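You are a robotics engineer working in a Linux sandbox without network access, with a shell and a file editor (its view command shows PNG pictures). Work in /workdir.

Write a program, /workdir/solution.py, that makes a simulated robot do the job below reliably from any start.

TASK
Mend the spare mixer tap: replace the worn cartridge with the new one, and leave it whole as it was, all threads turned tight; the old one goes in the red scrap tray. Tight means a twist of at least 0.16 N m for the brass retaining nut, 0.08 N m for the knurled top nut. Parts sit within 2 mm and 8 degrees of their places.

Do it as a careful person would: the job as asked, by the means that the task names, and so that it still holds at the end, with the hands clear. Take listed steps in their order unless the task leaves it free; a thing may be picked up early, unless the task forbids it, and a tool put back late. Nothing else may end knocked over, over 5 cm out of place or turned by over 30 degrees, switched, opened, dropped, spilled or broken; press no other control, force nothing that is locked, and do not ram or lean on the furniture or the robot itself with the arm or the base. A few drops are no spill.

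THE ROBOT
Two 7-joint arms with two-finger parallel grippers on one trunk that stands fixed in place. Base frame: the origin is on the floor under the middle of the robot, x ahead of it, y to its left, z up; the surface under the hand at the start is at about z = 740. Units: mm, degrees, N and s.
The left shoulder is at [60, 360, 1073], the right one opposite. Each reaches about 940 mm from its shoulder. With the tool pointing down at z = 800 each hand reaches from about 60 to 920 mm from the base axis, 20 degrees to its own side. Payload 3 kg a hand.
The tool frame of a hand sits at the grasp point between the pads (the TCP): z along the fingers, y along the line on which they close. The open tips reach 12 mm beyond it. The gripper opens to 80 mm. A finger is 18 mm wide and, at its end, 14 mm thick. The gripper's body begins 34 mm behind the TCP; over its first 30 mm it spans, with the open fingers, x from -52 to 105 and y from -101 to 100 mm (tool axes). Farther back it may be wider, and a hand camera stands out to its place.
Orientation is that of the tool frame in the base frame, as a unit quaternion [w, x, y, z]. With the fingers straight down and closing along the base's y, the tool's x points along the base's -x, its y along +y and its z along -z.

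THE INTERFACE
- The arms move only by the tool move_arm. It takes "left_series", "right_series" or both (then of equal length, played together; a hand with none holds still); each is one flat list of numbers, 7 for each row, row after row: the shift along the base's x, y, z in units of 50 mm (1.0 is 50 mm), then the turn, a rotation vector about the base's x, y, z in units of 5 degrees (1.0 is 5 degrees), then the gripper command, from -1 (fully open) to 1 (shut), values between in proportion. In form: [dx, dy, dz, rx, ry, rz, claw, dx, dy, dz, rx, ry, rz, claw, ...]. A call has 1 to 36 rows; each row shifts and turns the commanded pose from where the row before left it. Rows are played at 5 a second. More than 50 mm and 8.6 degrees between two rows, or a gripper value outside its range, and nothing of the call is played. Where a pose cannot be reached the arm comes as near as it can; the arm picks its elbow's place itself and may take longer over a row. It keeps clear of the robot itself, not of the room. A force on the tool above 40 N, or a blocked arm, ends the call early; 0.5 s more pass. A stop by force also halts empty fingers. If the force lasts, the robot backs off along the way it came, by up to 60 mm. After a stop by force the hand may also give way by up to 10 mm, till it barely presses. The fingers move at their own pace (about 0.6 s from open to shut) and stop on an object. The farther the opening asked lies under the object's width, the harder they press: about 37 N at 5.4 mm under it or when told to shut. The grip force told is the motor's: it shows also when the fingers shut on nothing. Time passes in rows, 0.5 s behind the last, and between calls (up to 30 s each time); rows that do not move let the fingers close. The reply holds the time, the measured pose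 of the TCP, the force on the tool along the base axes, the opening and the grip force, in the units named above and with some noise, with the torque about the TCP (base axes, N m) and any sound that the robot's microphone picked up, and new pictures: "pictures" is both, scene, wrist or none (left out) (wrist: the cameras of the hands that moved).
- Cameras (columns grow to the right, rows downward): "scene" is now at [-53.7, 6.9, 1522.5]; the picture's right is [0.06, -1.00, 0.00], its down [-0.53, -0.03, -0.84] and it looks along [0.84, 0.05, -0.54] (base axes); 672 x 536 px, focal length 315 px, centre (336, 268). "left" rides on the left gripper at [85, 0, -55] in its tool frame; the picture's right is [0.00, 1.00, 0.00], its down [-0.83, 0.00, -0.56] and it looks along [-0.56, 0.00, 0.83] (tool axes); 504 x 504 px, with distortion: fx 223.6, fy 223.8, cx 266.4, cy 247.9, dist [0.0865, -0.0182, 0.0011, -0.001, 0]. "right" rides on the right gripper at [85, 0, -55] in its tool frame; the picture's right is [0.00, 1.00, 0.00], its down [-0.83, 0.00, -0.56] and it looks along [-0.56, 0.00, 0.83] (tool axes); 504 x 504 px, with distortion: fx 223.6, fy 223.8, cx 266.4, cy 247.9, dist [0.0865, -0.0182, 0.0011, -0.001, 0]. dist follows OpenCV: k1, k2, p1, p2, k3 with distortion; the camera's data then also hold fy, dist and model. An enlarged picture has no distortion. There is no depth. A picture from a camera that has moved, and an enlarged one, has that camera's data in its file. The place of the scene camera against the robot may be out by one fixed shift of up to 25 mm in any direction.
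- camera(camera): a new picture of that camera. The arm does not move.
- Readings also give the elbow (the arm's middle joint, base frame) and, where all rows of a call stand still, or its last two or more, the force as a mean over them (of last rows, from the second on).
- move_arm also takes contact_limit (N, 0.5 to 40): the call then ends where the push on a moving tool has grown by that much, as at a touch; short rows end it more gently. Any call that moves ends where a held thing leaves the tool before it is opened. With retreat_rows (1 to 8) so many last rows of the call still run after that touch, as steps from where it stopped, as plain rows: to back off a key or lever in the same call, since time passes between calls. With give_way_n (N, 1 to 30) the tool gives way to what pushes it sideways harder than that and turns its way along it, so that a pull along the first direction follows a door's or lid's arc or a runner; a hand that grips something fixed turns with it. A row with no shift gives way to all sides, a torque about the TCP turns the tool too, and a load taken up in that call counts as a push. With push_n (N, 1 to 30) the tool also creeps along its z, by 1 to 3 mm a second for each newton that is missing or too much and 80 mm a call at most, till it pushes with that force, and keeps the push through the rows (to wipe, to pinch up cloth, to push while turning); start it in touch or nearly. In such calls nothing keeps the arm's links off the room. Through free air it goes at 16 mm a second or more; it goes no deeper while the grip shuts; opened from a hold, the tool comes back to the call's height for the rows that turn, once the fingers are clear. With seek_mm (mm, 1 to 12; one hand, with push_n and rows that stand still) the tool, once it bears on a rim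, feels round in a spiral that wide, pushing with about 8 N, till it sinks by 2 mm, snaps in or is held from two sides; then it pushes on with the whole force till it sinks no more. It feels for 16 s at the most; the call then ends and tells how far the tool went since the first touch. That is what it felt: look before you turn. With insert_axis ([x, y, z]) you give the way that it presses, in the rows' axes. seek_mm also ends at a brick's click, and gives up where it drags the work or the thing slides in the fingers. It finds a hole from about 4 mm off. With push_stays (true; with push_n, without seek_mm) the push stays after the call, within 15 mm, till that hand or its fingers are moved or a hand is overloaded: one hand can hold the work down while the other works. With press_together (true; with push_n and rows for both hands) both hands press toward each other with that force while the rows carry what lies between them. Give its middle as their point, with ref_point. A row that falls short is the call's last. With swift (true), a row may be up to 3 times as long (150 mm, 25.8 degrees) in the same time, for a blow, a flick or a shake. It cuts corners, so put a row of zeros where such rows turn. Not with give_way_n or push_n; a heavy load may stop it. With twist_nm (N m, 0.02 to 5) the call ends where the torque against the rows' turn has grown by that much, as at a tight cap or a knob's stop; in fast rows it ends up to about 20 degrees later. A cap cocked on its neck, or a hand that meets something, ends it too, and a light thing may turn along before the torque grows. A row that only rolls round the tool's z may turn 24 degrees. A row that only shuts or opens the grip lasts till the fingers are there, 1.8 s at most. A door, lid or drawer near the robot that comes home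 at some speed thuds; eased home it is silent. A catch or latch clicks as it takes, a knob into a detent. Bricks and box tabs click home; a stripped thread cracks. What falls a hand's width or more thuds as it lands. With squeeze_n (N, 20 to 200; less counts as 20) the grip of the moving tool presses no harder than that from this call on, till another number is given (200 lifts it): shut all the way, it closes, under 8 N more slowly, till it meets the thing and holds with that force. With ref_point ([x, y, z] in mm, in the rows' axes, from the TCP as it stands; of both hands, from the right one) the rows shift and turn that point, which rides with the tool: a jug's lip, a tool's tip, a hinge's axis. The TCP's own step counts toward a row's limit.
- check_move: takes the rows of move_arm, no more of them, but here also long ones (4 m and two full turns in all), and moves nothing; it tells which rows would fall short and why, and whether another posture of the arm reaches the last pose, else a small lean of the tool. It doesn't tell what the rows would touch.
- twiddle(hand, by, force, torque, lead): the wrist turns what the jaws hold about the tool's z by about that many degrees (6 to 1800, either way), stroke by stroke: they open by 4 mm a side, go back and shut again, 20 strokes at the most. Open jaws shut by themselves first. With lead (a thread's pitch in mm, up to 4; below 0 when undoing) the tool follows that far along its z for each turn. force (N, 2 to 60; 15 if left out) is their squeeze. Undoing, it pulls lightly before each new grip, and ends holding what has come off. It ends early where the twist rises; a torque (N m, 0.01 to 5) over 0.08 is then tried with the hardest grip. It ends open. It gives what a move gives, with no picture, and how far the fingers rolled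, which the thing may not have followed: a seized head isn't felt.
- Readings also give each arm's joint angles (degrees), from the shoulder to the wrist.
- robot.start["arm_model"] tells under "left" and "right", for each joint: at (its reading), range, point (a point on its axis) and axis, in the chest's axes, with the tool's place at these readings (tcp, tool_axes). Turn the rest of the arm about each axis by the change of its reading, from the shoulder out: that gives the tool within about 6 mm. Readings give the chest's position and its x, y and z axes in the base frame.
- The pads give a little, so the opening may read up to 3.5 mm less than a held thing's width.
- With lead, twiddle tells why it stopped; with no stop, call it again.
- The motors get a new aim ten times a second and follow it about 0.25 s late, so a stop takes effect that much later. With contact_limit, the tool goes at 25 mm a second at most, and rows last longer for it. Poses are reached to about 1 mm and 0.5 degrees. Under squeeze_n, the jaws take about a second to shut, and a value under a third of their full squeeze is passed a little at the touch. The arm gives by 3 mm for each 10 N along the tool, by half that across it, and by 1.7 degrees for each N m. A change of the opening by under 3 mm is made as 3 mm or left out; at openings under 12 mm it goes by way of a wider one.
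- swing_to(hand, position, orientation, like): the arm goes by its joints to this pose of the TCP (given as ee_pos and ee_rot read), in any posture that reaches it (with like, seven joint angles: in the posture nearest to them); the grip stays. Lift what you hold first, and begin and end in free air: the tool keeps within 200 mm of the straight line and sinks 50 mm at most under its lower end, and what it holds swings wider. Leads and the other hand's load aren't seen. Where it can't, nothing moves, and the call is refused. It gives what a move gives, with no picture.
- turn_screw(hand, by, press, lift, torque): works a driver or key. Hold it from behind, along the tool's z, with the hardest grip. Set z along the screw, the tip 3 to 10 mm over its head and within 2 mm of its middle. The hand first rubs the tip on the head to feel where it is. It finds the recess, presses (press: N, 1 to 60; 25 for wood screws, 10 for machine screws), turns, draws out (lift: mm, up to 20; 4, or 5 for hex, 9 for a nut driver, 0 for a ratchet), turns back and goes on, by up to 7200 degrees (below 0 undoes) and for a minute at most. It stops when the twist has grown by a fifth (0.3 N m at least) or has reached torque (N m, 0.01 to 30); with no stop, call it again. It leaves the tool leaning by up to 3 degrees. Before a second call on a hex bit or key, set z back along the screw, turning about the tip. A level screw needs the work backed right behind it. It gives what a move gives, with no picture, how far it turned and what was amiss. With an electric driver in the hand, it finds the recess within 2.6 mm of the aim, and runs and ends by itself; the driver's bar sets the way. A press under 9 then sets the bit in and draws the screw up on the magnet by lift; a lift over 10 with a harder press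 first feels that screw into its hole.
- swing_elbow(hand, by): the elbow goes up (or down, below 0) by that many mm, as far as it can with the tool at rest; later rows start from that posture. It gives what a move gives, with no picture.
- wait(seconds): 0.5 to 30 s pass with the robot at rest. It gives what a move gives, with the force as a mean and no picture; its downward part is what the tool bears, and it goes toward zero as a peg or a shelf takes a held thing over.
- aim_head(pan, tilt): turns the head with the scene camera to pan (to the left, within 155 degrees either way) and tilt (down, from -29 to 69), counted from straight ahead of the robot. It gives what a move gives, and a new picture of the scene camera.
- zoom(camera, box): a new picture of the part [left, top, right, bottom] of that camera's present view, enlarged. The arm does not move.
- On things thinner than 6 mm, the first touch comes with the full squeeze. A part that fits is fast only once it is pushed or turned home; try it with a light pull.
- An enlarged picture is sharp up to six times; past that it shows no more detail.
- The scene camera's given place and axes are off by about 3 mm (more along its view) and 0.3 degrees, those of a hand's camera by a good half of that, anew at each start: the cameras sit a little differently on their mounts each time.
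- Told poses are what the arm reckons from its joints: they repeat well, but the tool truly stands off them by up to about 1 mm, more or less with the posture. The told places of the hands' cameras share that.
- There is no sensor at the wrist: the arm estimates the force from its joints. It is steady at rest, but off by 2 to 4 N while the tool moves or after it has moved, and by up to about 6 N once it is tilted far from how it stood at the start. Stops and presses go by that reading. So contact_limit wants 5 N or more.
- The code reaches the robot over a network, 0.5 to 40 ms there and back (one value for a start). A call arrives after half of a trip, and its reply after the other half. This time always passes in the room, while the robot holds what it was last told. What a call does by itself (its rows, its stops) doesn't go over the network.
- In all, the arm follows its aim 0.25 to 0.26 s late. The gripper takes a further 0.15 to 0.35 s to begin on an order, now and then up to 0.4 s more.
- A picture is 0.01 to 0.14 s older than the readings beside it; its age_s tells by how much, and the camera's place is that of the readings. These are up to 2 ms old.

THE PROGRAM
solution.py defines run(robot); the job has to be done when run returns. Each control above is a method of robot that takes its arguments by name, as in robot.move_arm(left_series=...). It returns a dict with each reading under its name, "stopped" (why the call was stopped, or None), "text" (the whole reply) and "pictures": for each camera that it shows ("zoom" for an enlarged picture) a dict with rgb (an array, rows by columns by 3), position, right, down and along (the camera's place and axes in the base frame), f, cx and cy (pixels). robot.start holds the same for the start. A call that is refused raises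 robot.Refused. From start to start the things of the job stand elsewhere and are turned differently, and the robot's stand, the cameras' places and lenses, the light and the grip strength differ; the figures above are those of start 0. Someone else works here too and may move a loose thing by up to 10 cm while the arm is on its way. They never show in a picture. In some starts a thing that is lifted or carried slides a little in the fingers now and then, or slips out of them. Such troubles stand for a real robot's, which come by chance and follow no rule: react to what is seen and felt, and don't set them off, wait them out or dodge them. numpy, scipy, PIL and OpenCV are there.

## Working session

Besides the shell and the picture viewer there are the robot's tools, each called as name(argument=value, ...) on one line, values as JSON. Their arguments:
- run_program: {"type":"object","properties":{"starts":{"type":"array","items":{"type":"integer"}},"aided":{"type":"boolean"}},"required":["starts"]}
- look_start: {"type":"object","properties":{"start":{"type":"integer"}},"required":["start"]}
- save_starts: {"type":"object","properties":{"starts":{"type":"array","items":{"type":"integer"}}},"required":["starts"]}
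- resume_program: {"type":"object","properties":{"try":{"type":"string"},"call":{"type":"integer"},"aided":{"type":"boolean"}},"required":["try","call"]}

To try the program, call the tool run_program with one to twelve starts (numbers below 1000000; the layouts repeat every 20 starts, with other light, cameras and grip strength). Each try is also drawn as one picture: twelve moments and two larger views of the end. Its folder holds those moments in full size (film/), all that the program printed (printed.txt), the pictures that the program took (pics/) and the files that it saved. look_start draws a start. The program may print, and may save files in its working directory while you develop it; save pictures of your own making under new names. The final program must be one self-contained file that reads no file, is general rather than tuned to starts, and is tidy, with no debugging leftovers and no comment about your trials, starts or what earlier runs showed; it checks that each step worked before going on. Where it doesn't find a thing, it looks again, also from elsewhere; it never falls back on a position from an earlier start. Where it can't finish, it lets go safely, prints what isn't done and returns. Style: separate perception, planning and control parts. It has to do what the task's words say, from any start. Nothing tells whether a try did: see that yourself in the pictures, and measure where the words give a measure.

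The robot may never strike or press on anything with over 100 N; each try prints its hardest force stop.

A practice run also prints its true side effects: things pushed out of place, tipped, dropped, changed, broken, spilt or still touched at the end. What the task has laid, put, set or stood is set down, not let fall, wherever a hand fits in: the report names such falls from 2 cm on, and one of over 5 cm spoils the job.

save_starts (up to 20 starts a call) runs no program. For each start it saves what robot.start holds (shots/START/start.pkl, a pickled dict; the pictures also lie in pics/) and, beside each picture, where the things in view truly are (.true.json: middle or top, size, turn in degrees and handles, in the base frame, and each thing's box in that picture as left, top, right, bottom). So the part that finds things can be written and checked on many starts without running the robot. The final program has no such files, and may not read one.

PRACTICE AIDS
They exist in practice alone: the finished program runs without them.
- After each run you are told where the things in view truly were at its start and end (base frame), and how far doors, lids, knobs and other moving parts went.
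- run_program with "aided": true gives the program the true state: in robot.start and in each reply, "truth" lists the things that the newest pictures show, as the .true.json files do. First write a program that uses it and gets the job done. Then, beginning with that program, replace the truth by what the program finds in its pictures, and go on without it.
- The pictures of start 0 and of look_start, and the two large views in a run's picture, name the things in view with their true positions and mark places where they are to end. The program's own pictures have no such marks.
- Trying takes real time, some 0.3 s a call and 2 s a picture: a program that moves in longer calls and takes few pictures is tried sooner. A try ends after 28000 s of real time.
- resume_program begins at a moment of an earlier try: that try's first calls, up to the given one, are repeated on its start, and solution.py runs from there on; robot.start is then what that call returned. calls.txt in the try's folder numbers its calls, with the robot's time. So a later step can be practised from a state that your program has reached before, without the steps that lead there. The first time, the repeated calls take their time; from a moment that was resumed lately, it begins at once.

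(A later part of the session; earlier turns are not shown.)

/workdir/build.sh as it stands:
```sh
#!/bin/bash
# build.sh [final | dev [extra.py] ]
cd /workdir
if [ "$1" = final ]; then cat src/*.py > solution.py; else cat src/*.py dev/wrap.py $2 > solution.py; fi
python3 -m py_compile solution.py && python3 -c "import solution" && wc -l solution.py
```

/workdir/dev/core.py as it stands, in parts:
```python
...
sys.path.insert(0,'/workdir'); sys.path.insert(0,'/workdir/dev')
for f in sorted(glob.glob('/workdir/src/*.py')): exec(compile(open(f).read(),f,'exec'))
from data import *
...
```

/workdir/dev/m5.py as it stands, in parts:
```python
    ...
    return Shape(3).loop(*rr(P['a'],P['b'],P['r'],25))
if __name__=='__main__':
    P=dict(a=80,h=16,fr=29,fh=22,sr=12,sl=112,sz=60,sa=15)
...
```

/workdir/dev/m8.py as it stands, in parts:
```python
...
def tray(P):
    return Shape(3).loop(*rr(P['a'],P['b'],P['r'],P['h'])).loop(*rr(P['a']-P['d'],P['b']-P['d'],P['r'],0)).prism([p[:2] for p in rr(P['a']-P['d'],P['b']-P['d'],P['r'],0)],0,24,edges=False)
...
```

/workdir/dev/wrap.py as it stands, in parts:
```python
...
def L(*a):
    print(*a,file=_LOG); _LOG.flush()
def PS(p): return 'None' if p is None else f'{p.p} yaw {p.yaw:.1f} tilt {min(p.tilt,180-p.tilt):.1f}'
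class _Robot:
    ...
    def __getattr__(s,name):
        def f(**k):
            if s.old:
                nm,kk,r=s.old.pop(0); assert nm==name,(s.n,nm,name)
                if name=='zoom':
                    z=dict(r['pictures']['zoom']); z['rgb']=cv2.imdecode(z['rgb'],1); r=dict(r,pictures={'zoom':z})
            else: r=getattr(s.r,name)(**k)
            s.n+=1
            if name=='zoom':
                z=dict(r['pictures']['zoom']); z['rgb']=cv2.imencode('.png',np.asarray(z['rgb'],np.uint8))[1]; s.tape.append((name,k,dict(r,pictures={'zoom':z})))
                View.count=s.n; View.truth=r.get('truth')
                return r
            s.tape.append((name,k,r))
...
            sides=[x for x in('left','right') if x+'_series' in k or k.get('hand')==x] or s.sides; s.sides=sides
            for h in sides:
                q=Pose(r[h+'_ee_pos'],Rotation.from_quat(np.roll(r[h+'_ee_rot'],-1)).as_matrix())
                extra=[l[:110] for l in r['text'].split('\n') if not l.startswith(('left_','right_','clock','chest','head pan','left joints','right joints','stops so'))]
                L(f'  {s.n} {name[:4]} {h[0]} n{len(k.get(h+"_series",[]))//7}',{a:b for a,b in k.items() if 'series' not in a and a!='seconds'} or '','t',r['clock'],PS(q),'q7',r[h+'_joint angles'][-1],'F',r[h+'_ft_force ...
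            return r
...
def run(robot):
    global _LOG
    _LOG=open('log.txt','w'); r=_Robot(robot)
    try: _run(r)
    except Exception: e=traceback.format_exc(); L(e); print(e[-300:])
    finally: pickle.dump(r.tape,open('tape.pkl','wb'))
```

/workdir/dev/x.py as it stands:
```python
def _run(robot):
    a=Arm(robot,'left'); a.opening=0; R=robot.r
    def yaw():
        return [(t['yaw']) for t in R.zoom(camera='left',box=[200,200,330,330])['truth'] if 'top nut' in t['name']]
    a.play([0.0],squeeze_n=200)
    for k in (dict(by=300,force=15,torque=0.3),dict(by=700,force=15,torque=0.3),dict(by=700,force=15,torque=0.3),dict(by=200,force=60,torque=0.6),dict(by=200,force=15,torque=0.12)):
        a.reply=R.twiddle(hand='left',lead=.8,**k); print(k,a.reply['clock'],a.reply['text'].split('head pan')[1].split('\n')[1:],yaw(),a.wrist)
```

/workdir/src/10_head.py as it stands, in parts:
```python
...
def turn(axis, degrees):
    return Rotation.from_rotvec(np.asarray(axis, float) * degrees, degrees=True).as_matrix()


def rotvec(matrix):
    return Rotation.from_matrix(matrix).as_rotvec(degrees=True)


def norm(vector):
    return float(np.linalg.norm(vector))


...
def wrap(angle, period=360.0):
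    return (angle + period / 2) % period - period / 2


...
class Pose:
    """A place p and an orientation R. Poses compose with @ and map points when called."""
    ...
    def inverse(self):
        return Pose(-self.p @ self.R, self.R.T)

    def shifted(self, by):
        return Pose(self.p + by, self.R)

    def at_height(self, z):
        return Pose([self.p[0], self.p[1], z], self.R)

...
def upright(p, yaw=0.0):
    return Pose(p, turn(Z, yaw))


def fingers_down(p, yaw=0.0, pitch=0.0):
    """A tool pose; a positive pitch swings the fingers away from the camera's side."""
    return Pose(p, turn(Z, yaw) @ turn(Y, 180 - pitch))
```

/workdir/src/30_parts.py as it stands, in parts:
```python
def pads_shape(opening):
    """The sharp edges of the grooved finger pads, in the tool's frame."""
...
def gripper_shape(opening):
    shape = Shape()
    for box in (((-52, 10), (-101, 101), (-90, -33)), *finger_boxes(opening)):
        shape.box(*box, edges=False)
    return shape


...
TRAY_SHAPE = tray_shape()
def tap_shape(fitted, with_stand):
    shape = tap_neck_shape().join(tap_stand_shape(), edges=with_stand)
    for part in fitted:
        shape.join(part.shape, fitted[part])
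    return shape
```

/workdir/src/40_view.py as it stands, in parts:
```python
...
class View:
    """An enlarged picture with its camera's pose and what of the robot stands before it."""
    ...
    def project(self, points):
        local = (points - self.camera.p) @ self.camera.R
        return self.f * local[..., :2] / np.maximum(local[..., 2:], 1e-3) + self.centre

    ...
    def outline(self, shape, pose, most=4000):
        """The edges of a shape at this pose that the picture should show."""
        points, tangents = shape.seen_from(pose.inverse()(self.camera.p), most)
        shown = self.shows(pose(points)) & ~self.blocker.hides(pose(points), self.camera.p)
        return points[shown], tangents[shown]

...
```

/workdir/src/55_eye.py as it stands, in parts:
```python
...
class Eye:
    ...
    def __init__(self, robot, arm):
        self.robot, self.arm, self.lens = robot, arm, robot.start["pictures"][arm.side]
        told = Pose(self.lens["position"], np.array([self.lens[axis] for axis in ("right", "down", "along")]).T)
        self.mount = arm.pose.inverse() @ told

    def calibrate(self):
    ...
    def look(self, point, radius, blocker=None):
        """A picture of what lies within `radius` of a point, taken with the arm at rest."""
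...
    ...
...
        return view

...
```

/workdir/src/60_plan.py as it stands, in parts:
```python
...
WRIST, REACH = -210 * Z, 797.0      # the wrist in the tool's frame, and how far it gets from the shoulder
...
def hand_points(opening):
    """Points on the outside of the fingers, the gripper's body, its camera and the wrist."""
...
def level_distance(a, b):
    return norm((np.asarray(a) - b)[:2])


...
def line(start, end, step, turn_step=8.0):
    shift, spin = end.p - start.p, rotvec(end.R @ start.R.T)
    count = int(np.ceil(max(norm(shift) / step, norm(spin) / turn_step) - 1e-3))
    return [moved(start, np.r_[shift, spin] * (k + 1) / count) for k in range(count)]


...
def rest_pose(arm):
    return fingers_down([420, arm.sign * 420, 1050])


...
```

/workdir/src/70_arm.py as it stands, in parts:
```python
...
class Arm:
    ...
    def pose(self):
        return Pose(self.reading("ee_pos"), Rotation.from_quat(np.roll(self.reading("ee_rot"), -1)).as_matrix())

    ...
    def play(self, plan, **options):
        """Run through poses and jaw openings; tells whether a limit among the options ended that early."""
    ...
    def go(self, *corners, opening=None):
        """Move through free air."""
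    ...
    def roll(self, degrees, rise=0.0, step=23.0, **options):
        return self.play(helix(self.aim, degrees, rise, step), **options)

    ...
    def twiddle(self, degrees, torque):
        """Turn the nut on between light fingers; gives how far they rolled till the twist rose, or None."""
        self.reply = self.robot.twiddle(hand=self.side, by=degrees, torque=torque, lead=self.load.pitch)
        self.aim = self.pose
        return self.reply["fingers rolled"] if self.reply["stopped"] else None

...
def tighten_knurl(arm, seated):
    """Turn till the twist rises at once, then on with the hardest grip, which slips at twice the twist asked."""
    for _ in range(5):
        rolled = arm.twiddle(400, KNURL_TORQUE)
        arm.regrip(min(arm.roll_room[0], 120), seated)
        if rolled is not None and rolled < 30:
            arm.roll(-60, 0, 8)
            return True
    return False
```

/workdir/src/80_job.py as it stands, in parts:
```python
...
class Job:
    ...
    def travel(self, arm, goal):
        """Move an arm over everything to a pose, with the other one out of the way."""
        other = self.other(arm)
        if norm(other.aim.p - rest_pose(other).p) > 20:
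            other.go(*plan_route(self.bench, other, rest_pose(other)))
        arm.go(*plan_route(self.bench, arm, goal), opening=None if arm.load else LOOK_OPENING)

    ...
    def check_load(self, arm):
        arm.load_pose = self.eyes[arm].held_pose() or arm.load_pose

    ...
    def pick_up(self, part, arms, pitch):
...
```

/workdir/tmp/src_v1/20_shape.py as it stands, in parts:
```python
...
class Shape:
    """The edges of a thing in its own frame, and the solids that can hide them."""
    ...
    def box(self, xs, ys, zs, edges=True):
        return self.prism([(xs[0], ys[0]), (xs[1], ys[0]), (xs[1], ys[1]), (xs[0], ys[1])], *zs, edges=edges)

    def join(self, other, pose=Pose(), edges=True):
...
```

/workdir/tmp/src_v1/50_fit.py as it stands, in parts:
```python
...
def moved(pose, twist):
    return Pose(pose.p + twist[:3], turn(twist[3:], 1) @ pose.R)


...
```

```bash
    grip: float             # the TCP over its foot, in the working grip
    width: float            # the jaws' reading on it
    period: float = 0.0     # the turn after which it looks the same; 0 if it is round
    flats: float = 5.0      # the turn between two ways of gripping it
    push: float = 8.0       # the force that it is put on with
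    stroke: float = 5.0     # how far before its seat, or its thread, it may begin to resist
    pitch: float = 0.0
    turns: int = 0

    @property
    def middle(self):
        return self.height / 2 * Z

    @property
    def radius(self):
        return max(self.width, self.height) / 2


FULL_OPENING, FINGER_TIPS = 80.0, 12.0
PLATE, PLATE_TOP, TAP_RIM, LEAFLET = (84, 79), 23.5, 128.0, 125.0
TRAY_FLOOR, TRAY_RIM, HOLDER_FLOOR = 4.0, 25.0, 5.0
WORN, NEW = (Part(f"{age} cartridge", cartridge_shape(), height=82, seat=86.5, waist=44, grip=55.5, width=24.8,
                  period=180, push=30, stroke=22) for age in ("worn", "new"))
BRASS_NUT = Part("brass nut", brass_nut_shape(), height=17, seat=123, waist=11, grip=19.5, width=37.5,
                 period=60, flats=30, pitch=1.5, turns=3)
DOME = Part("dome cover", dome_shape(), height=18, seat=128.5, waist=5.5, grip=13.5, width=48.0, push=30, stroke=8)
LEVER = Part("lever", lever_shape(), height=14, seat=147, waist=6.5, grip=13.8, width=41.5, period=360, flats=180, push=14)
TOP_NUT = Part("top nut", top_nut_shape(), height=14, seat=161, waist=6.5, grip=14.0, width=22.6, pitch=0.8, turns=4)
'''+s[b:]
open(p,'w').write(s)

p='/workdir/src/40_view.py'; s=open(p).read()
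s=s.replace('''    def field(self, blur):''','''    def blank(self, points):
        """Disregard the edges that lie within the outline of these points."""
        outline = cv2.convexHull(np.clip(self.project(points), -1e4, 1e4).astype(np.int32))
        cv2.fillConvexPoly(self.tensor, outline, (0, 0, 0))
        cv2.polylines(self.tensor, [outline], True, (0, 0, 0), 5)

    def field(self, blur):''')
open(p,'w').write(s)

p='/workdir/src/55_eye.py'; s=open(p).read()
s=s.replace('max(part.width, part.height) / 2 + 12','part.radius + 12')
a=s.index('def part_freedoms')
s=s[:a]+'''def fit_part(view, part, guess, span=2.5, rise=0.0):
    """A part that stands about as guessed, though it may be turned, lean a little, or sit up to `rise` higher."""
    spans, freedoms = [span * X, span * Y, span / 2 * Z], SHIFTS + [TURN_Z]
    fit = search([view], part.shape, [guess], spans, freedoms)
    if fit.score < SURE:
        guesses = spun(guess.shifted(rise / 2 * Z), 30 if part.period or guess.tilt > 20 else 0, 3)
        fit = best(fit, search([view], part.shape, guesses, spans[:2] + [(span + rise) / 2 * Z], freedoms))
    if part is NEW:
        fit = refine([view], part.shape, turned_to_marks(view, fit.pose), freedoms)
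    leaning = refine([view], part.shape, fit.pose, np.eye(6), slack=2.5)
    return leaning if leaning.score > fit.score + 0.03 else fit


def spot_tap(views, fitted, table):
    shape = tap_shape(fitted, True)
    fit = best(*(sweep(view, shape, spun(Pose(view.on_level(view.middle, table)), 30, 6), 350, 7, SHIFTS + [TURN_Z])
                 for view in views))
    return fit.pose if fit.score > FAINT else None


def spot_tray(eye, overview, table):
    for place in patches(overview, is_red, table + TRAY_RIM / 2, 9000, 40000):
        fit = sweep(eye.look(place, 150), TRAY_SHAPE, spun(Pose(place).at_height(table), 90, 4), 40, 4)
        if fit.score > LIKELY:
            return fit.pose
    return None


def spot_spare(eye, overview, table):
    for place in patches(overview, is_blue, table + 30, 200, 3500):
        view = eye.look(place, 90)
        fit = sweep(view, NEW.shape, spun(Pose(place).at_height(table + HOLDER_FLOOR), 45, 15), 30, 2)
        if fit.score > LIKELY:
            return turned_to_marks(view, fit.pose)
    return None


def measure_stand(eye, fitted, guess):
    """The pose of the whole tap, which may have been pushed aside; None if it is not seen."""
    view, shape = eye.look(guess(50 * Z), 115), tap_shape(fitted, True)
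    fit = search([view], shape, [guess], [4 * X, 4 * Y, 4 * Z], SHIFTS + [TURN_Z], step=2)
    if fit.score < SURE:
        fit = best(fit, search([view], shape, spun(guess, 4, 2), [15 * X, 15 * Y, 15 * Z], SHIFTS + [TURN_Z], step=3))
    if fit.score < LIKELY:
        fit = best(fit, sweep(eye.look(guess.p, 300), shape, spun(guess, 40, 4), 130, 5))
    return fit.pose if fit.score > FAINT else None


def measure_neck(view, fitted, stand):
    fit = search([view], tap_shape(fitted, False), [stand], [2 * X, 2 * Y, 2 * Z], SHIFTS, step=1)
    return fit.pose if fit.score > FAINT else stand


def measure_fitted(view, part, fitted, tap):
    """The pose of the topmost part on the tap, home or not; None if it is not there."""
    view.blocker.join(tap_shape({other: pose for other, pose in fitted.items() if other is not part}, False), tap)
    guess = tap @ fitted.get(part, Pose(part.seat * Z))
    sagging = [Pose(guess.p, tap.R @ turn(Y, -sag)) for sag in (2, 5)] if part is LEVER else []
    fit = best(*(fit_part(view, part, pose, rise=part.stroke + 8) for pose in (guess, *sagging)))
    return fit.pose if fit.score > (LIKELY if part in fitted else SURE) else None


def resting_poses(part, place, tilts):
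    """Ways in which a part may lie with its middle over a place and its lowest point on that level."""
    for tilt in tilts:
        flat = tilt in (0, 180)
        for heading in np.arange(0, (part.period or 1) if flat else 360, 6 if part is LEVER else 15):
            for spin in (0, 90, 180, 270)[:1 if flat else {LEVER: 4, BRASS_NUT: 2}.get(part, 1)]:
                pose = Pose(0 * Z, turn(Z, heading) @ turn(Y, tilt) @ turn(Z, spin))
                yield pose.shifted(place - np.r_[pose(part.middle)[:2], pose(part.shape.points)[:, 2].min()])


def spot_stray(eye, part, patch, tap, fitted, loose):
    """The pose of a part that lies anyhow on a patch of the table, or None. Known things are left out."""
    def look(point, radius):
        view = eye.look(point, radius)
        view.blank(tap(tap_shape({other: pose for other, pose in fitted.items() if other is not LEVER}, False).points))
        view.blank(tap([(x, y, 0) for x in (LEAFLET, LEAFLET + 200) for y in (-200, 200)]))
        for other, pose in loose.items():
            view.blank(pose(other.shape.points))
        return view

    usual = (0, 180) if part is LEVER else (0, 90) if part.height > part.width else (0, 90, 180)
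    view = look(patch, 125)
    fit = sweep(view, part.shape, list(resting_poses(part, patch + PLATE_TOP / 2 * Z, usual)), 100, 2.5, np.eye(6), keep=12)
    if fit.score < FAINT:
        return None
    middle = fit.pose(part.middle)
    view = look(middle, np.linalg.norm(part.shape.points - part.middle, axis=1).max() + 20)
    view.blocker.join(tap_shape(fitted, False), tap)
    places = [view.on_level(view.project(middle), patch[2] + level + 12) - 12 * Z for level in (0, PLATE_TOP / 2, PLATE_TOP)]
    fit = refine([view], part.shape, fit.pose, np.eye(6))
    for tilts in (usual, (22, 45, 68, 112, 135, 158)):
        guesses = [pose for place in places for pose in resting_poses(part, place, tilts)]
        fit = best(fit, search([view], part.shape, guesses, [14 * X, 14 * Y], np.eye(6), step=2, keep=12))
        if fit.score > SURE:
            break
    return fit.pose if fit.score > LIKELY else None
'''
s=s.replace('SURE, LIKELY = 0.62, 0.45','SURE, LIKELY, FAINT = 0.62, 0.45, 0.33')
s=s.replace('freedoms=(SHIFT_X, SHIFT_Y, TURN_Z)):','freedoms=(SHIFT_X, SHIFT_Y, TURN_Z), keep=5):').replace('freedoms, step, keep=5)','freedoms, step, keep)')
open(p,'w').write(s)

p='/workdir/dev/wrap.py'; s=open(p).read()
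s=s.replace("if name=='check_move': L(s.n,name,r['text'][:200]); return r","if name in('check_move','camera'): L(s.n,name,r['text'][:200]); return r")
s=s.replace("tag=name+' '+' '.join(getattr(x,'name',getattr(x,'side','')) for x in a)","tag=name+' '+' '.join(getattr(x,'name',getattr(x,'side',getattr(x,'__name__',''))) for x in a)")
s=s.replace("if name not in('check_load','find_tap','inspect','find_loose')","if name not in('check_load','find_tap','inspect','measure','fetch','park')")
s=s.replace("L('!',tag,e); raise","\n            if not hasattr(e,'told'): e.told=1; L('!',tag,e)\n            raise")
s=s.replace("    setattr(cls,name,g)","    g.__name__=name; setattr(cls,name,g)")
s=s.replace("('__init__','travel','run')","('__init__','travel','run','other','attempt')")
s=s.replace("L('   = seat',a[0].name,PS(s.bench.fitted[a[0]]))","L('   = seat',a[0].name,PS(s.bench.fitted[a[0]]),'rise',r and round(r.p[2]-s.levels.get(a[0].seat,r.p[2]),2))")
open(p,'w').write(s)
E
./build.sh dev; sed -n '/^def _trace/,/^_run/p' dev/wrap.py
```

```text
1520 solution.py
def _trace(cls,name):
    fn=getattr(cls,name)
    def g(s,*a,**k):
        tag=name+' '+' '.join(getattr(x,'name',getattr(x,'side',getattr(x,'__name__',''))) for x in a)
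        if name not in('check_load','find_tap','inspect','measure','fetch','park'): L('>',tag)
        if _HOOK: _HOOK(s,name,a)
        try: r=fn(s,*a,**k)
        except Trouble as e: 
            if not hasattr(e,'told'): e.told=1; L('!',tag,e)
            raise
        if name=='check_load': L('   = held',a[0].load.name,a[0].load_pose.p,rotvec(turn(Y,180)@a[0].load_pose.R))
        if name=='inspect' and a[0] in s.bench.fitted: L('   = seat',a[0].name,PS(s.bench.fitted[a[0]]),'rise',r and round(r.p[2]-s.levels.get(a[0].seat,r.p[2]),2))
        return r
    g.__name__=name; setattr(cls,name,g)
for _n,_f in list(vars(Job).items()):
    if callable(_f) and _n not in('__init__','travel','run','other','attempt'): _trace(Job,_n)
_run=run
```

```bash
cd /workdir && cat > dev/mock.py <<'E'
"""crude offline stand-in for the robot: python3 dev/mock.py [slip: part nth-carry tilt dx dy heading]"""
import sys,os,glob,pickle,copy
os.makedirs('/workdir/tmp/mock',exist_ok=True); os.chdir('/workdir/tmp/mock'); os.system('rm -f *.jpg')
for f in sorted(glob.glob('/workdir/src/*.py'))+['/workdir/dev/wrap.py']: exec(compile(open(f).read(),f,'exec'))
class Mock:
    class Refused(Exception): pass
    def __init__(s,tap=(734,178,734.5,6.7),slip=None):
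        s.start=pickle.load(open('/workdir/shots/1/start.pkl','rb')); s.slip=slip; s.carries=0; s.t=0
        s.tap=upright(tap[:3],tap[3]); s.tray=s.tap@upright([0,-295,0],90); s.hand={}; s.w={}; s.held={}; s.q7={}; s.mount={}
        for h in('left','right'):
            s.hand[h]=Pose(s.start[h+'_ee_pos'],Rotation.from_quat(np.roll(s.start[h+'_ee_rot'],-1)).as_matrix()); s.w[h]=80; s.held[h]=None; s.q7[h]=s.start[h+'_joint angles'][-1]
            l=s.start['pictures'][h]; s.mount[h]=s.hand[h].inverse()@Pose(l['position'],np.array([l[a] for a in('right','down','along')]).T)
        s.P={p:s.tap@Pose(p.seat*Z) for p in(WORN,BRASS_NUT,DOME,LEVER,TOP_NUT)}; s.P[NEW]=s.tap@upright([0,265,5],4); s.ang={BRASS_NUT:0,TOP_NUT:0}
    def reply(s,stopped=None,**k):
        r=dict(stopped=stopped,text=stopped or '',clock=round(s.t,1),**k)
        for h,p in s.hand.items():
            r.update({h+'_ee_pos':list(p.p),h+'_ee_rot':list(np.roll(Rotation.from_matrix(p.R).as_quat(),1)),h+'_width':round(s.w[h],1),h+'_joint angles':[0]*6+[round(s.q7[h],1)],h+'_ft_force':0,h+'_torque':[0,0,0],h+'_grip_force':0})
        return r
    def wait(s,seconds): s.t+=1; return s.reply()
    def twiddle(s,hand,by,**k):
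        d=min(by,s.ang[TOP_NUT]); s.ang[TOP_NUT]-=d; s.held[hand]=None; s.w[hand]=36; s.P[TOP_NUT]=s.P[TOP_NUT].at_height(s.floor(TOP_NUT,s.P[TOP_NUT]))
        return s.reply('twist asked' if d<by else None,**{'fingers rolled':d})
    def ontap(s,q): return level_distance(q.p,s.tap.p)<3
    def floor(s,p,q):
        if s.ontap(q): return s.tap.p[2]+p.seat+s.ang.get(p,0)/360*p.pitch
        return s.tap.p[2]+(4 if level_distance(q.p,s.tray.p)<60 else 23.5 if (abs(s.tap.inverse()(q.p))[:2]<PLATE).all() else 0)
    def drop(s,p,q): s.P[p]=q.shifted((s.floor(p,q)-q(p.shape.points)[:,2].min())*Z)
    def move_arm(s,contact_limit=None,twist_nm=None,squeeze_n=None,**k):
        (key,rows),=k.items(); h=key.split('_')[0]; rows=np.reshape(rows,(-1,7)); assert 1<=len(rows)<=36; s.t+=.6
        sh=np.array([60,360 if h=='left' else -360,1073])
        for r in rows:
            a=s.hand[h]; d,w=r[:3]*50,r[3:6]*5; assert norm(d)<=50.01 and (norm(w)<8.61 or norm(np.cross(w,a.R[:,2]))<.3 and norm(w)<24.01 and norm(d)<1),(d,w)
            b=moved(a,np.r_[d,w]); s.t+=.2; az=lambda p:np.degrees(np.arctan2(*(p.p-sh)[1::-1]))
            q7=s.q7[h]-.93*w@a.R[:,2]-(az(b)-az(a))
            if norm(b(WRIST)-sh)>810 or (b.tilt>170 and not -209<q7<125): r=s.reply(); r['text']=f'out of reach {q7:.0f}'; return r
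            if b.tilt>178 and abs(b.yaw)<12 and abs(q7)<100 and norm(w)<8.6: q7=b.yaw-az(b)
            if s.held[h]:
                p,rel=s.held[h]; q=b@rel; low=q(p.shape.points)[:,2].min()-s.floor(p,q)
                if p.pitch and s.ontap(q) and (low<1.5 or s.ang[p]<360*p.turns):
                    n=min(360*p.turns,s.ang[p]+w[2])
                    if n<0 and p.period: assert twist_nm; return s.reply('torque asked')
                    if low>3 and n<360*p.turns: assert contact_limit; return s.reply('force asked')
                    s.ang[p]=max(n,0)
                    if abs(w[2])>1: q=q.at_height(s.floor(p,q)); s.held[h]=p,b.inverse()@q; low=0
                if low<-.6 and d[2]<0: return s.reply('force asked' if contact_limit else 'overload')
                s.P[p]=q
                if s.slip and p.name.startswith(s.slip[0]) and norm(d[:2])>10 and 100<level_distance(b.p,s.tap.p)<135 and s.carries>=0:
                    s.carries+=1
                    if s.carries>=s.slip[1]:
                        s.carries=-1; s.held[h]=None; s.w[h]=0; s.drop(p,Pose(s.tap([*s.slip[3:5],0]),turn(Z,s.slip[5])@turn(Y,s.slip[2]))); return s.reply('the held thing left the tool')
            s.hand[h]=b; s.q7[h]=q7; want=(1-r[6])*40
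            assert b(hand_points(s.w[h]))[:,2].min()>s.tap.p[2]-1,'hand in table'
            if s.held[h] and want>s.w[h]+1:
                p,_=s.held[h]; s.held[h]=None; q=s.P[p]
                if not any(x and x[0] is p for x in s.held.values()):
                    L('   ~ released',p.name,PS(q)); s.drop(p,upright(q.p,q.yaw) if q.tilt<40 else q)
            if not s.held[h]:
                was=s.w[h]; s.w[h]=want
                for p,q in s.P.items():
                    if norm(q(p.waist*Z)-b(6*Z))<9 and want<p.width<was: s.held[h]=p,b.inverse()@q; s.w[h]=p.width
        return s.reply()
    def zoom(s,camera,box):
        l=s.start['pictures'][camera]; cam=s.hand[camera]@s.mount[camera]; k=504/(box[2]-box[0])
        c=cv2.undistortPoints(np.array([[[(box[0]+box[2])/2,(box[1]+box[3])/2]]]),np.array([[l['f'],0,l['cx']],[0,l['f'],l['cy']],[0,0,1]]),np.array(l['dist'],float))[0,0]
        im=np.full((504,504,3),190,np.uint8); pic=dict(rgb=im,f=l['f']*k,cx=252-c[0]*l['f']*k,cy=252-c[1]*l['f']*k); v=View(pic,cam,Shape())
        for sh,q,col in((TRAY_SHAPE,s.tray,(200,30,30)),(NEW.shape,s.P[NEW],(60,90,230))):
            if cam.inverse()(q(sh.points))[:,2].min()>10: cv2.fillConvexPoly(im,cv2.convexHull(v.project(q(sh.points)).astype(np.int32)),col)
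        world=Shape().join(tap_shape({},True),s.tap).join(gripper_shape(s.w[camera]),s.hand[camera])
        for p,q in s.P.items(): world.join(p.shape,q)
        for sh,q in((world,Pose()),(TRAY_SHAPE,s.tray),(pads_shape(s.w[camera]),s.hand[camera])):
            P,T=v.outline(sh,q,10**6); e=1.6 if sh is TRAY_SHAPE else 1 if sh is world else .3
            for a,b in zip(v.project(q(P-T*e)),v.project(q(P+T*e))): cv2.line(im,tuple((a*16).astype(int)),tuple((b*16).astype(int)),(0,0,0),1,cv2.LINE_AA,4)
        return dict(pictures=dict(zoom=pic))
def _tensor(s):
    if s._tensor is None:
        g=cv2.GaussianBlur(s.rgb.max(2).clip(0,190).astype(np.float32),(0,0),1.2); xx,yy,xy=(cv2.Sobel(g,5,*o) for o in((2,0),(0,2),(1,1)))
        m=np.hypot(xx-yy,2*xy)+1e-6; s._tensor=np.dstack([(190-g)/35,(xx-yy)/m,2*xy/m]).astype(np.float32)
    return s._tensor
View.tensor=property(_tensor); turned_to_marks=lambda v,p:p
if __name__=='__main__':
    a=sys.argv[1:]; m=Mock(slip=(a[0],*map(float,a[1:])) if a else None,**({'tap':eval(os.environ['TAP'])} if 'TAP' in os.environ else {})); run(m)
    print(m.t,m.ang.values()); [print(p.name,PS(m.tap.inverse()@q)) for p,q in m.P.items()]
E
time python3 dev/mock.py; tail -5 tmp/mock/log.txt | cut -c1-200
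```

```text
                                                                                                             ~~~~^^^^^^^^^^^^^^^^^
  File "/workdir/dev/wrap.py", line 38, in _init
    _vi(s,*a); s.n=View.count
                   ^^^^^^^^^^
AttributeError: type object 'View' has no attribute 'count'

2.2 dict_values([0, 0])
worn cartridge [ 0.   0.  86.5] yaw -0.0 tilt 0.0
brass nut [  0.   0. 123.] yaw -0.0 tilt 0.0
dome cover [  0.    0.  128.5] yaw -0.0 tilt 0.0
lever [  0.   0. 147.] yaw -0.0 tilt 0.0
top nut [  0.   0. 161.] yaw -0.0 tilt 0.0
new cartridge [ -0. 265.   5.] yaw 4.0 tilt 0.0
  File "/workdir/dev/wrap.py", line 38, in _init
    _vi(s,*a); s.n=View.count
                   ^^^^^^^^^^
AttributeError: type object 'View' has no attribute 'count'

real	0m0.491s
user	0m0.607s
sys	0m0.046s
```

```bash
cd /workdir && sed -i 's/^View.tensor=property/View.count=0; View.tensor=property/' dev/mock.py && time python3 dev/mock.py; tail -5 tmp/mock/log.txt | cut -c1-200
```

```text
Setback: the brass nut slipped out of the fingers
Setback: the fingers shut to 24.8 mm, which is not the brass nut
Setback: the fingers shut to 24.8 mm, which is not the brass nut
Setback: the fingers shut to 24.8 mm, which is not the brass nut
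Setback: the fingers shut to 24.8 mm, which is not the brass nut
Setback: the fingers shut to 24.8 mm, which is not the brass nut
Setback: the fingers shut to 24.8 mm, which is not the brass nut
Not done: install the brass nut, install the dome cover, install the lever, install the top nut.
331.39999999999475 dict_values([np.float64(563.0000000000001), 1440])
worn cartridge [  -0.01 -295.      4.  ] yaw 0.0 tilt 0.0
brass nut [ -0.03  -0.01 125.35] yaw -157.0 tilt 0.0
dome cover [-200.02  104.98    0.  ] yaw 0.0 tilt 0.0
lever [-200.    -30.01   -0.5 ] yaw 0.0 tilt 0.0
top nut [-199.94 -105.      0.  ] yaw -0.0 tilt 0.0
new cartridge [ 0.04  0.   86.5 ] yaw 0.0 tilt 0.0
   ~ released new cartridge [734.04 178.01 821.  ] yaw 6.7 tilt 0.0
  238 move l n2  t 327.8 [733.95 177.98 896.87] yaw 29.7 tilt 0.0 q7 43.2 F 0 Tz 0 w 40.8 g 0 ['']
  239 move r n1  t 328.6 [ 420. -420. 1050.] yaw 0.0 tilt 0.0 q7 9.5 F 0 Tz 0 w 80.0 g 0 ['']
> stand_clear 
  240 move l n11  t 331.4 [ 420.  420. 1050.] yaw -0.0 tilt 0.0 q7 -9.5 F 0 Tz 0 w 66.0 g 0 ['']
real	0m16.106s
user	0m18.244s
sys	0m0.188s
```

```bash
cd /workdir && sed -i 's/                for p,q in s.P.items():$/                for p,q in sorted(s.P.items(),key=lambda x:x[0].width):/' dev/mock.py && for a in "" "brass 1 180 -120 90 20" "top 3 90 -150 -90 100" "new 1 90 -20 150 60" "worn 1 90 -150 -110 200" "lever 3 180 -140 110 150" "dome 1 0 -50 65 0"; do echo "=== $a"; timeout 200 python3 dev/mock.py $a | grep -v "^[a-z ]*\[ *-\?0\.[0-9 ]* *-\?0\.[0-9 ]* .*tilt 0" | cut -c1-200; grep -c . tmp/mock/log.txt; done
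```

```text
=== 
The tap is mended, and the worn cartridge is in the scrap tray.
412.39999999999145 dict_values([np.float64(0.7727272727273484), np.float64(0.0)])
worn cartridge [  -0.01 -295.      4.  ] yaw 0.0 tilt 0.0
lever [  1.77  -1.96 146.5 ] yaw 0.0 tilt 0.0
top nut [  1.85  -1.98 161.  ] yaw -9.5 tilt 0.0
369
=== brass 1 180 -120 90 20
Setback: the brass nut slipped out of the fingers
The tap is mended, and the worn cartridge is in the scrap tray.
451.99999999999056 dict_values([np.float64(0.7727272727273586), np.float64(0.0)])
worn cartridge [  -0.01 -295.      4.  ] yaw 0.0 tilt 0.0
lever [  1.74  -1.96 146.5 ] yaw 0.0 tilt 0.0
top nut [  1.82  -1.98 161.  ] yaw -9.5 tilt 0.0
407
=== top 3 90 -150 -90 100
The tap is mended, and the worn cartridge is in the scrap tray.
412.39999999999145 dict_values([np.float64(0.7727272727273484), np.float64(0.0)])
worn cartridge [  -0.01 -295.      4.  ] yaw 0.0 tilt 0.0
lever [  1.77  -1.96 146.5 ] yaw 0.0 tilt 0.0
top nut [  1.85  -1.98 161.  ] yaw -9.5 tilt 0.0
369
=== new 1 90 -20 150 60
Setback: the new cartridge slipped out of the fingers
Setback: the new cartridge is not where it was
The tap is mended, and the worn cartridge is in the scrap tray.
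464.9999999999901 dict_values([np.float64(0.772727272727296), np.float64(0.0)])
worn cartridge [  -0.01 -295.      4.  ] yaw 0.0 tilt 0.0
lever [  1.74  -1.95 146.5 ] yaw 0.0 tilt 0.0
top nut [  1.82  -1.97 161.  ] yaw -9.5 tilt 0.0
423
=== worn 1 90 -150 -110 200
Setback: the worn cartridge slipped out of the fingers
Setback: there is no room for a hand at the worn cartridge
Setback: there is no room for a hand at the worn cartridge
Setback: there is no room for a hand at the worn cartridge
Setback: there is no room for a hand at the worn cartridge
Setback: there is no room for a hand at the worn cartridge
Setback: there is no room for a hand at the worn cartridge
Not done: scrap the worn cartridge, install the new cartridge, install the brass nut, install the dome cover, install the lever, install the top nut.
184.79999999999862 dict_values([1080, 1440])
worn cartridge [-150.  -110.    17.5] yaw -166.7 tilt 90.0
brass nut [-200.02  194.97    0.  ] yaw 0.0 tilt 0.0
dome cover [-200.02  104.98    0.  ] yaw 0.0 tilt 0.0
lever [-200.    -30.01   -0.5 ] yaw 0.0 tilt 0.0
top nut [-199.94 -105.      0.  ] yaw -0.0 tilt 0.0
new cartridge [ -0. 265.   5.] yaw 4.0 tilt 0.0
195
=== lever 3 180 -140 110 150
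The tap is mended, and the worn cartridge is in the scrap tray.
412.39999999999145 dict_values([np.float64(0.7727272727273484), np.float64(0.0)])
worn cartridge [  -0.01 -295.      4.  ] yaw 0.0 tilt 0.0
lever [  1.77  -1.96 146.5 ] yaw 0.0 tilt 0.0
top nut [  1.85  -1.98 161.  ] yaw -9.5 tilt 0.0
369
=== dome 1 0 -50 65 0
Setback: the dome cover slipped out of the fingers
Setback: the lever did not stay on the tap
Setback: there is no room for a hand at the lever
Setback: there is no room for a hand at the lever
Setback: there is no room for a hand at the lever
Setback: there is no room for a hand at the lever
Setback: there is no room for a hand at the lever
Setback: there is no room for a hand at the lever
Not done: install the lever, install the top nut.
380.79999999999313 dict_values([np.float64(0.7727272727273742), 1440])
worn cartridge [  -0.01 -295.      4.  ] yaw 0.0 tilt 0.0
lever [ 2.36 -1.89 23.  ] yaw 0.0 tilt 0.0
top nut [-199.94 -105.      0.  ] yaw -0.0 tilt 0.0
401
```

```bash
cd /workdir && python3 dev/mock.py >/dev/null; ln -sfn /workdir/tmp/mock runs/mock; grep -n "measure_neck\|measure_stand\|> install\|held" tmp/mock/log.txt | tail -32 | sed -E 's/\([0-9]+ gu.*//; s/ +/ /g' | cut -c1-130
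```

```text
209: #155 measure_neck<find_tap score 0.98 [733.99 178. 734.54] yaw 6.7 tilt 0.0 
212:> install brass nut
224: #166 measure_stand<find_tap score 0.95 [734. 177.99 734.49] yaw 6.7 tilt 0.0 
225: #167 measure_neck<find_tap score 0.98 [733.99 178. 734.52] yaw 6.7 tilt 0.0 
226: #168 held_pose<check_load score 0.99 [733.99 178. 919.04] yaw 6.7 tilt 0.0 
227: = held brass nut [ 0.01 0. 19.5 ] [ 0. -0. 0.]
251: #186 measure_stand<find_tap score 0.96 [734. 177.98 734.49] yaw 6.7 tilt 0.0 
252: #187 measure_neck<find_tap score 0.98 [733.99 177.99 734.54] yaw 6.7 tilt 0.0 
255:> install dome cover
267: #198 measure_stand<find_tap score 0.96 [734. 177.99 734.49] yaw 6.7 tilt 0.0 
268: #199 measure_neck<find_tap score 0.97 [733.98 177.99 734.55] yaw 6.7 tilt 0.0 
269: #200 held_pose<check_load score 1.00 [734. 177.99 925.02] yaw 6.7 tilt 0.0 
270: = held dome cover [-0.01 0. 13.51] [-0. -0.02 -0. ]
279: #208 measure_stand<find_tap score 0.96 [734. 177.99 734.49] yaw 6.7 tilt 0.0 
280: #209 measure_neck<find_tap score 0.97 [733.97 177.99 734.54] yaw 6.7 tilt 0.0 
283:> install lever
295: #220 measure_stand<find_tap score 0.98 [734. 177.99 734.47] yaw 6.7 tilt 0.0 
296: #221 measure_neck<find_tap score 0.33 [735.97 176.26 728.77] yaw 6.7 tilt 0.0 
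297: #222 held_pose<check_load score 0.99 [733.98 177.99 924.72] yaw 6.7 tilt 0.0 
298: = held lever [-0.01 -0. 13.82] [ 0. -0.01 -0. ]
307: #230 measure_stand<find_tap score 0.58 [734. 177.96 734.46] yaw 6.7 tilt 0.0 
308: #230 measure_stand<find_tap score 0.38 [735.88 176.26 734.13] yaw 5.2 tilt 0.0 
309: #231 measure_neck<find_tap score 0.67 [735.97 176.26 734.02] yaw 6.7 tilt 0.0 
315:> install top nut
327: #242 measure_stand<find_tap score 0.59 [734. 177.96 734.47] yaw 6.7 tilt 0.0 
328: #242 measure_stand<find_tap score 0.36 [735.49 176.25 734.6 ] yaw 5.4 tilt 0.0 
329: #243 measure_neck<find_tap score 0.68 [735.97 176.26 734.02] yaw 6.7 tilt 0.0 
330: #244 held_pose<check_load score 0.99 [735.96 176.26 924.01] yaw 6.7 tilt 0.0 
331: = held top nut [ 0.01 0. 14.01] [ 0. -0.02 0. ]
363: #269 measure_stand<find_tap score 0.40 [734.4 176.2 736.26] yaw 6.7 tilt 0.0 
364: #269 measure_stand<find_tap score 0.45 [735.63 176.22 734.82] yaw 5.3 tilt 0.0 
365: #270 measure_neck<find_tap score 0.70 [735.8 176.23 734.65] yaw 5.3 tilt 0.0 
```

```bash
cd /workdir && python3 - <<'E'
p='src/55_eye.py'; s=open(p).read()
s=s.replace("    return fit.pose if fit.score > FAINT else stand","    return fit.pose if fit.score > LIKELY and norm(fit.pose.p - stand.p) < 2 else stand")
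open(p,'w').write(s)
E
cat > dev/setup1.py <<'E'
def _setup(robot):
    job=Job(robot); l,r=job.arms; b=job.bench
    l.opening=l.width; r.opening=r.width
    b.tap=upright([734.2,178.2,734.7],6.7); b.tray=upright([751,-114,734.5],-80.7); b.holder=upright([702.6,431.9,739.7],2.8); b.fitted.clear()
    b.loose.update({NEW:b.holder,WORN:upright([751,-114,738.5],7),TOP_NUT:upright([547.6,66.4,734.5],6.6),LEVER:upright([537.1,139.7,734.7],6.6),DOME:upright([523.9,259,734.6],6.7),BRASS_NUT:upright([555,-8.8,735],7.2)})
    job.levels={86.5:821.2,123:857.7,128.5:862.7,147:881.3,161:895.2}
    return job
E
cat dev/setup1.py > dev/x.py; cat >> dev/x.py <<'E'
def _run(robot):
    job=_setup(robot); l,r=job.arms; b=job.bench
    for a in job.arms:
        a.go(rest_pose(a),opening=80); print(job.eyes[a].calibrate())
    meeting=Pose([440,0,b.table+290],turn(X,90)@turn(Y,180))
    for part,(x,y),pitch in ((BRASS_NUT,(560,-30),-135),(TOP_NUT,(560,60),-135),(LEVER,(470,100),-140),(DOME,(540,230),-135),(NEW,(560,330),-30)):
        job.pick_up(part,[l],0)
        job.travel(l,fingers_down(meeting.p,90,-90)); job.check_load(l)
        r.go(meeting@Pose(-150*Z),meeting@Pose(-(part.grip+40)*Z),opening=66)
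        q=l.pose@l.load_pose; job.eyes[r].look(q(5*Z),40); L('UNDER',part.name,robot.n,list(q.p),list(rotvec(q.R)))
        r.go(meeting@Pose(-150*Z),rest_pose(r))
        l.go(fingers_down([x,y,b.table+(250 if pitch<-90 else 200)],90,pitch)); l.load=None; l.play([80.]); b.lost[part]=l.pose.p
        l.go(fingers_down([x,y+50,b.table+290],90,-70),fingers_down([x,y+50,b.table+290],0,0))
    for x,y in((560,0),(480,100),(540,200),(560,330),(450,-50),(420,220)):
        job.travel(l,fingers_down([x,y,b.table+214])); job.eyes[l].look(np.array([x,y,b.table]),125)
        L('TILE',robot.n,[(t['name'],t['centre'],t['tilt']) for t in View.truth if 'centre' in t])
E
./build.sh dev dev/x.py
```

```text
1543 solution.py
```

resume_program(try="016_start1", call=134, aided=true)

```text
start 1: the program ran to its end; ended at 233 s after 0 calls; force stops 0; side effects: none; picture: runs/024_start1/film.png
truly, at the start (base frame, mm): spare mixer tap middle [723.0, 177.0, 799.0], turned -83.0 degrees; new cartridge middle [703.0, 431.0, 781.0], turned -87.0 degrees; tap lever middle [702.0, 174.0, 892.0], turned -83.0 degrees; dome cover middle [734.0, 178.0, 872.0], turned -83.0 degrees; knurled top nut middle [734.0, 178.0, 902.0], turned -83.0 degrees; red scrap tray top [751.0, -114.0, 739.0], turned -81.0 degrees; scrap tray middle [751.0, -114.0, 747.0], turned -81.0 degrees; spares tray middle [703.0, 431.0, 744.0], turned -87.0 degrees
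truly, at the end (base frame, mm): spare mixer tap middle [723.0, 177.0, 799.0], turned -83.0 degrees; new cartridge middle [703.0, 431.0, 781.0], turned -87.0 degrees; tap lever middle [505.0, 136.0, 746.0], turned -84.0 degrees; brass retaining nut middle [555.0, -9.0, 744.0], turned -83.0 degrees; dome cover middle [524.0, 259.0, 744.0], turned -83.0 degrees; knurled top nut middle [547.0, 66.0, 742.0], turned -80.0 degrees; worn cartridge middle [751.0, -114.0, 780.0], turned -83.0 degrees; red scrap tray top [751.0, -114.0, 739.0], turned -81.0 degrees; spares tray middle [703.0, 431.0, 744.0], turned -87.0 degrees; leaflet middle [956.0, 204.0, 868.0], turned -83.0 degrees
obot, arm) for arm in self.arms}
                      ~~~^^^^^^^^^^^^
  File "solution.py", line 533, in __init__
    self.robot, self.arm, self.lens = robot, arm, robot.start["pictures"][arm.side]
                                                  ~~~~~~~~~~~~~~~~~~~~~~~^^^^^^^^^^
KeyError: 'left'
```

```bash
cd /workdir && sed -i "s|^    job=Job(robot); l,r=job.arms; b=job.bench$|    T0=pickle.load(open('/workdir/shots/1/start.pkl','rb')); now=robot.start; robot.start=T0; robot.tape[0]=T0; job=Job(robot); l,r=job.arms; b=job.bench\n    for a in job.arms: a.reply=now; a.aim=a.pose|" dev/setup1.py dev/x.py && ./build.sh dev dev/x.py
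```

```text
1544 solution.py
```

resume_program(try="016_start1", call=134, aided=true)

```text
start 1: the program ran to its end; ended at 277 s after 26 calls; force stops 0; side effects: none; picture: runs/025_start1/film.png
truly, at the start (base frame, mm): spare mixer tap middle [723.0, 177.0, 799.0], turned -83.0 degrees; new cartridge middle [703.0, 431.0, 781.0], turned -87.0 degrees; tap lever middle [702.0, 174.0, 892.0], turned -83.0 degrees; dome cover middle [734.0, 178.0, 872.0], turned -83.0 degrees; knurled top nut middle [734.0, 178.0, 902.0], turned -83.0 degrees; red scrap tray top [751.0, -114.0, 739.0], turned -81.0 degrees; scrap tray middle [751.0, -114.0, 747.0], turned -81.0 degrees; spares tray middle [703.0, 431.0, 744.0], turned -87.0 degrees
truly, at the end (base frame, mm): 
True
True
e 1288, in pick_up
    arm, grip = plan_grip(bench, arms, part, pitch)
                ~~~~~~~~~^^^^^^^^^^^^^^^^^^^^^^^^^^
  File "solution.py", line 922, in plan_grip
    raise Trouble(f"there is no room for a hand at the {part.name}")
<run_path>.Trouble: there is no room for a hand at the top nut
```

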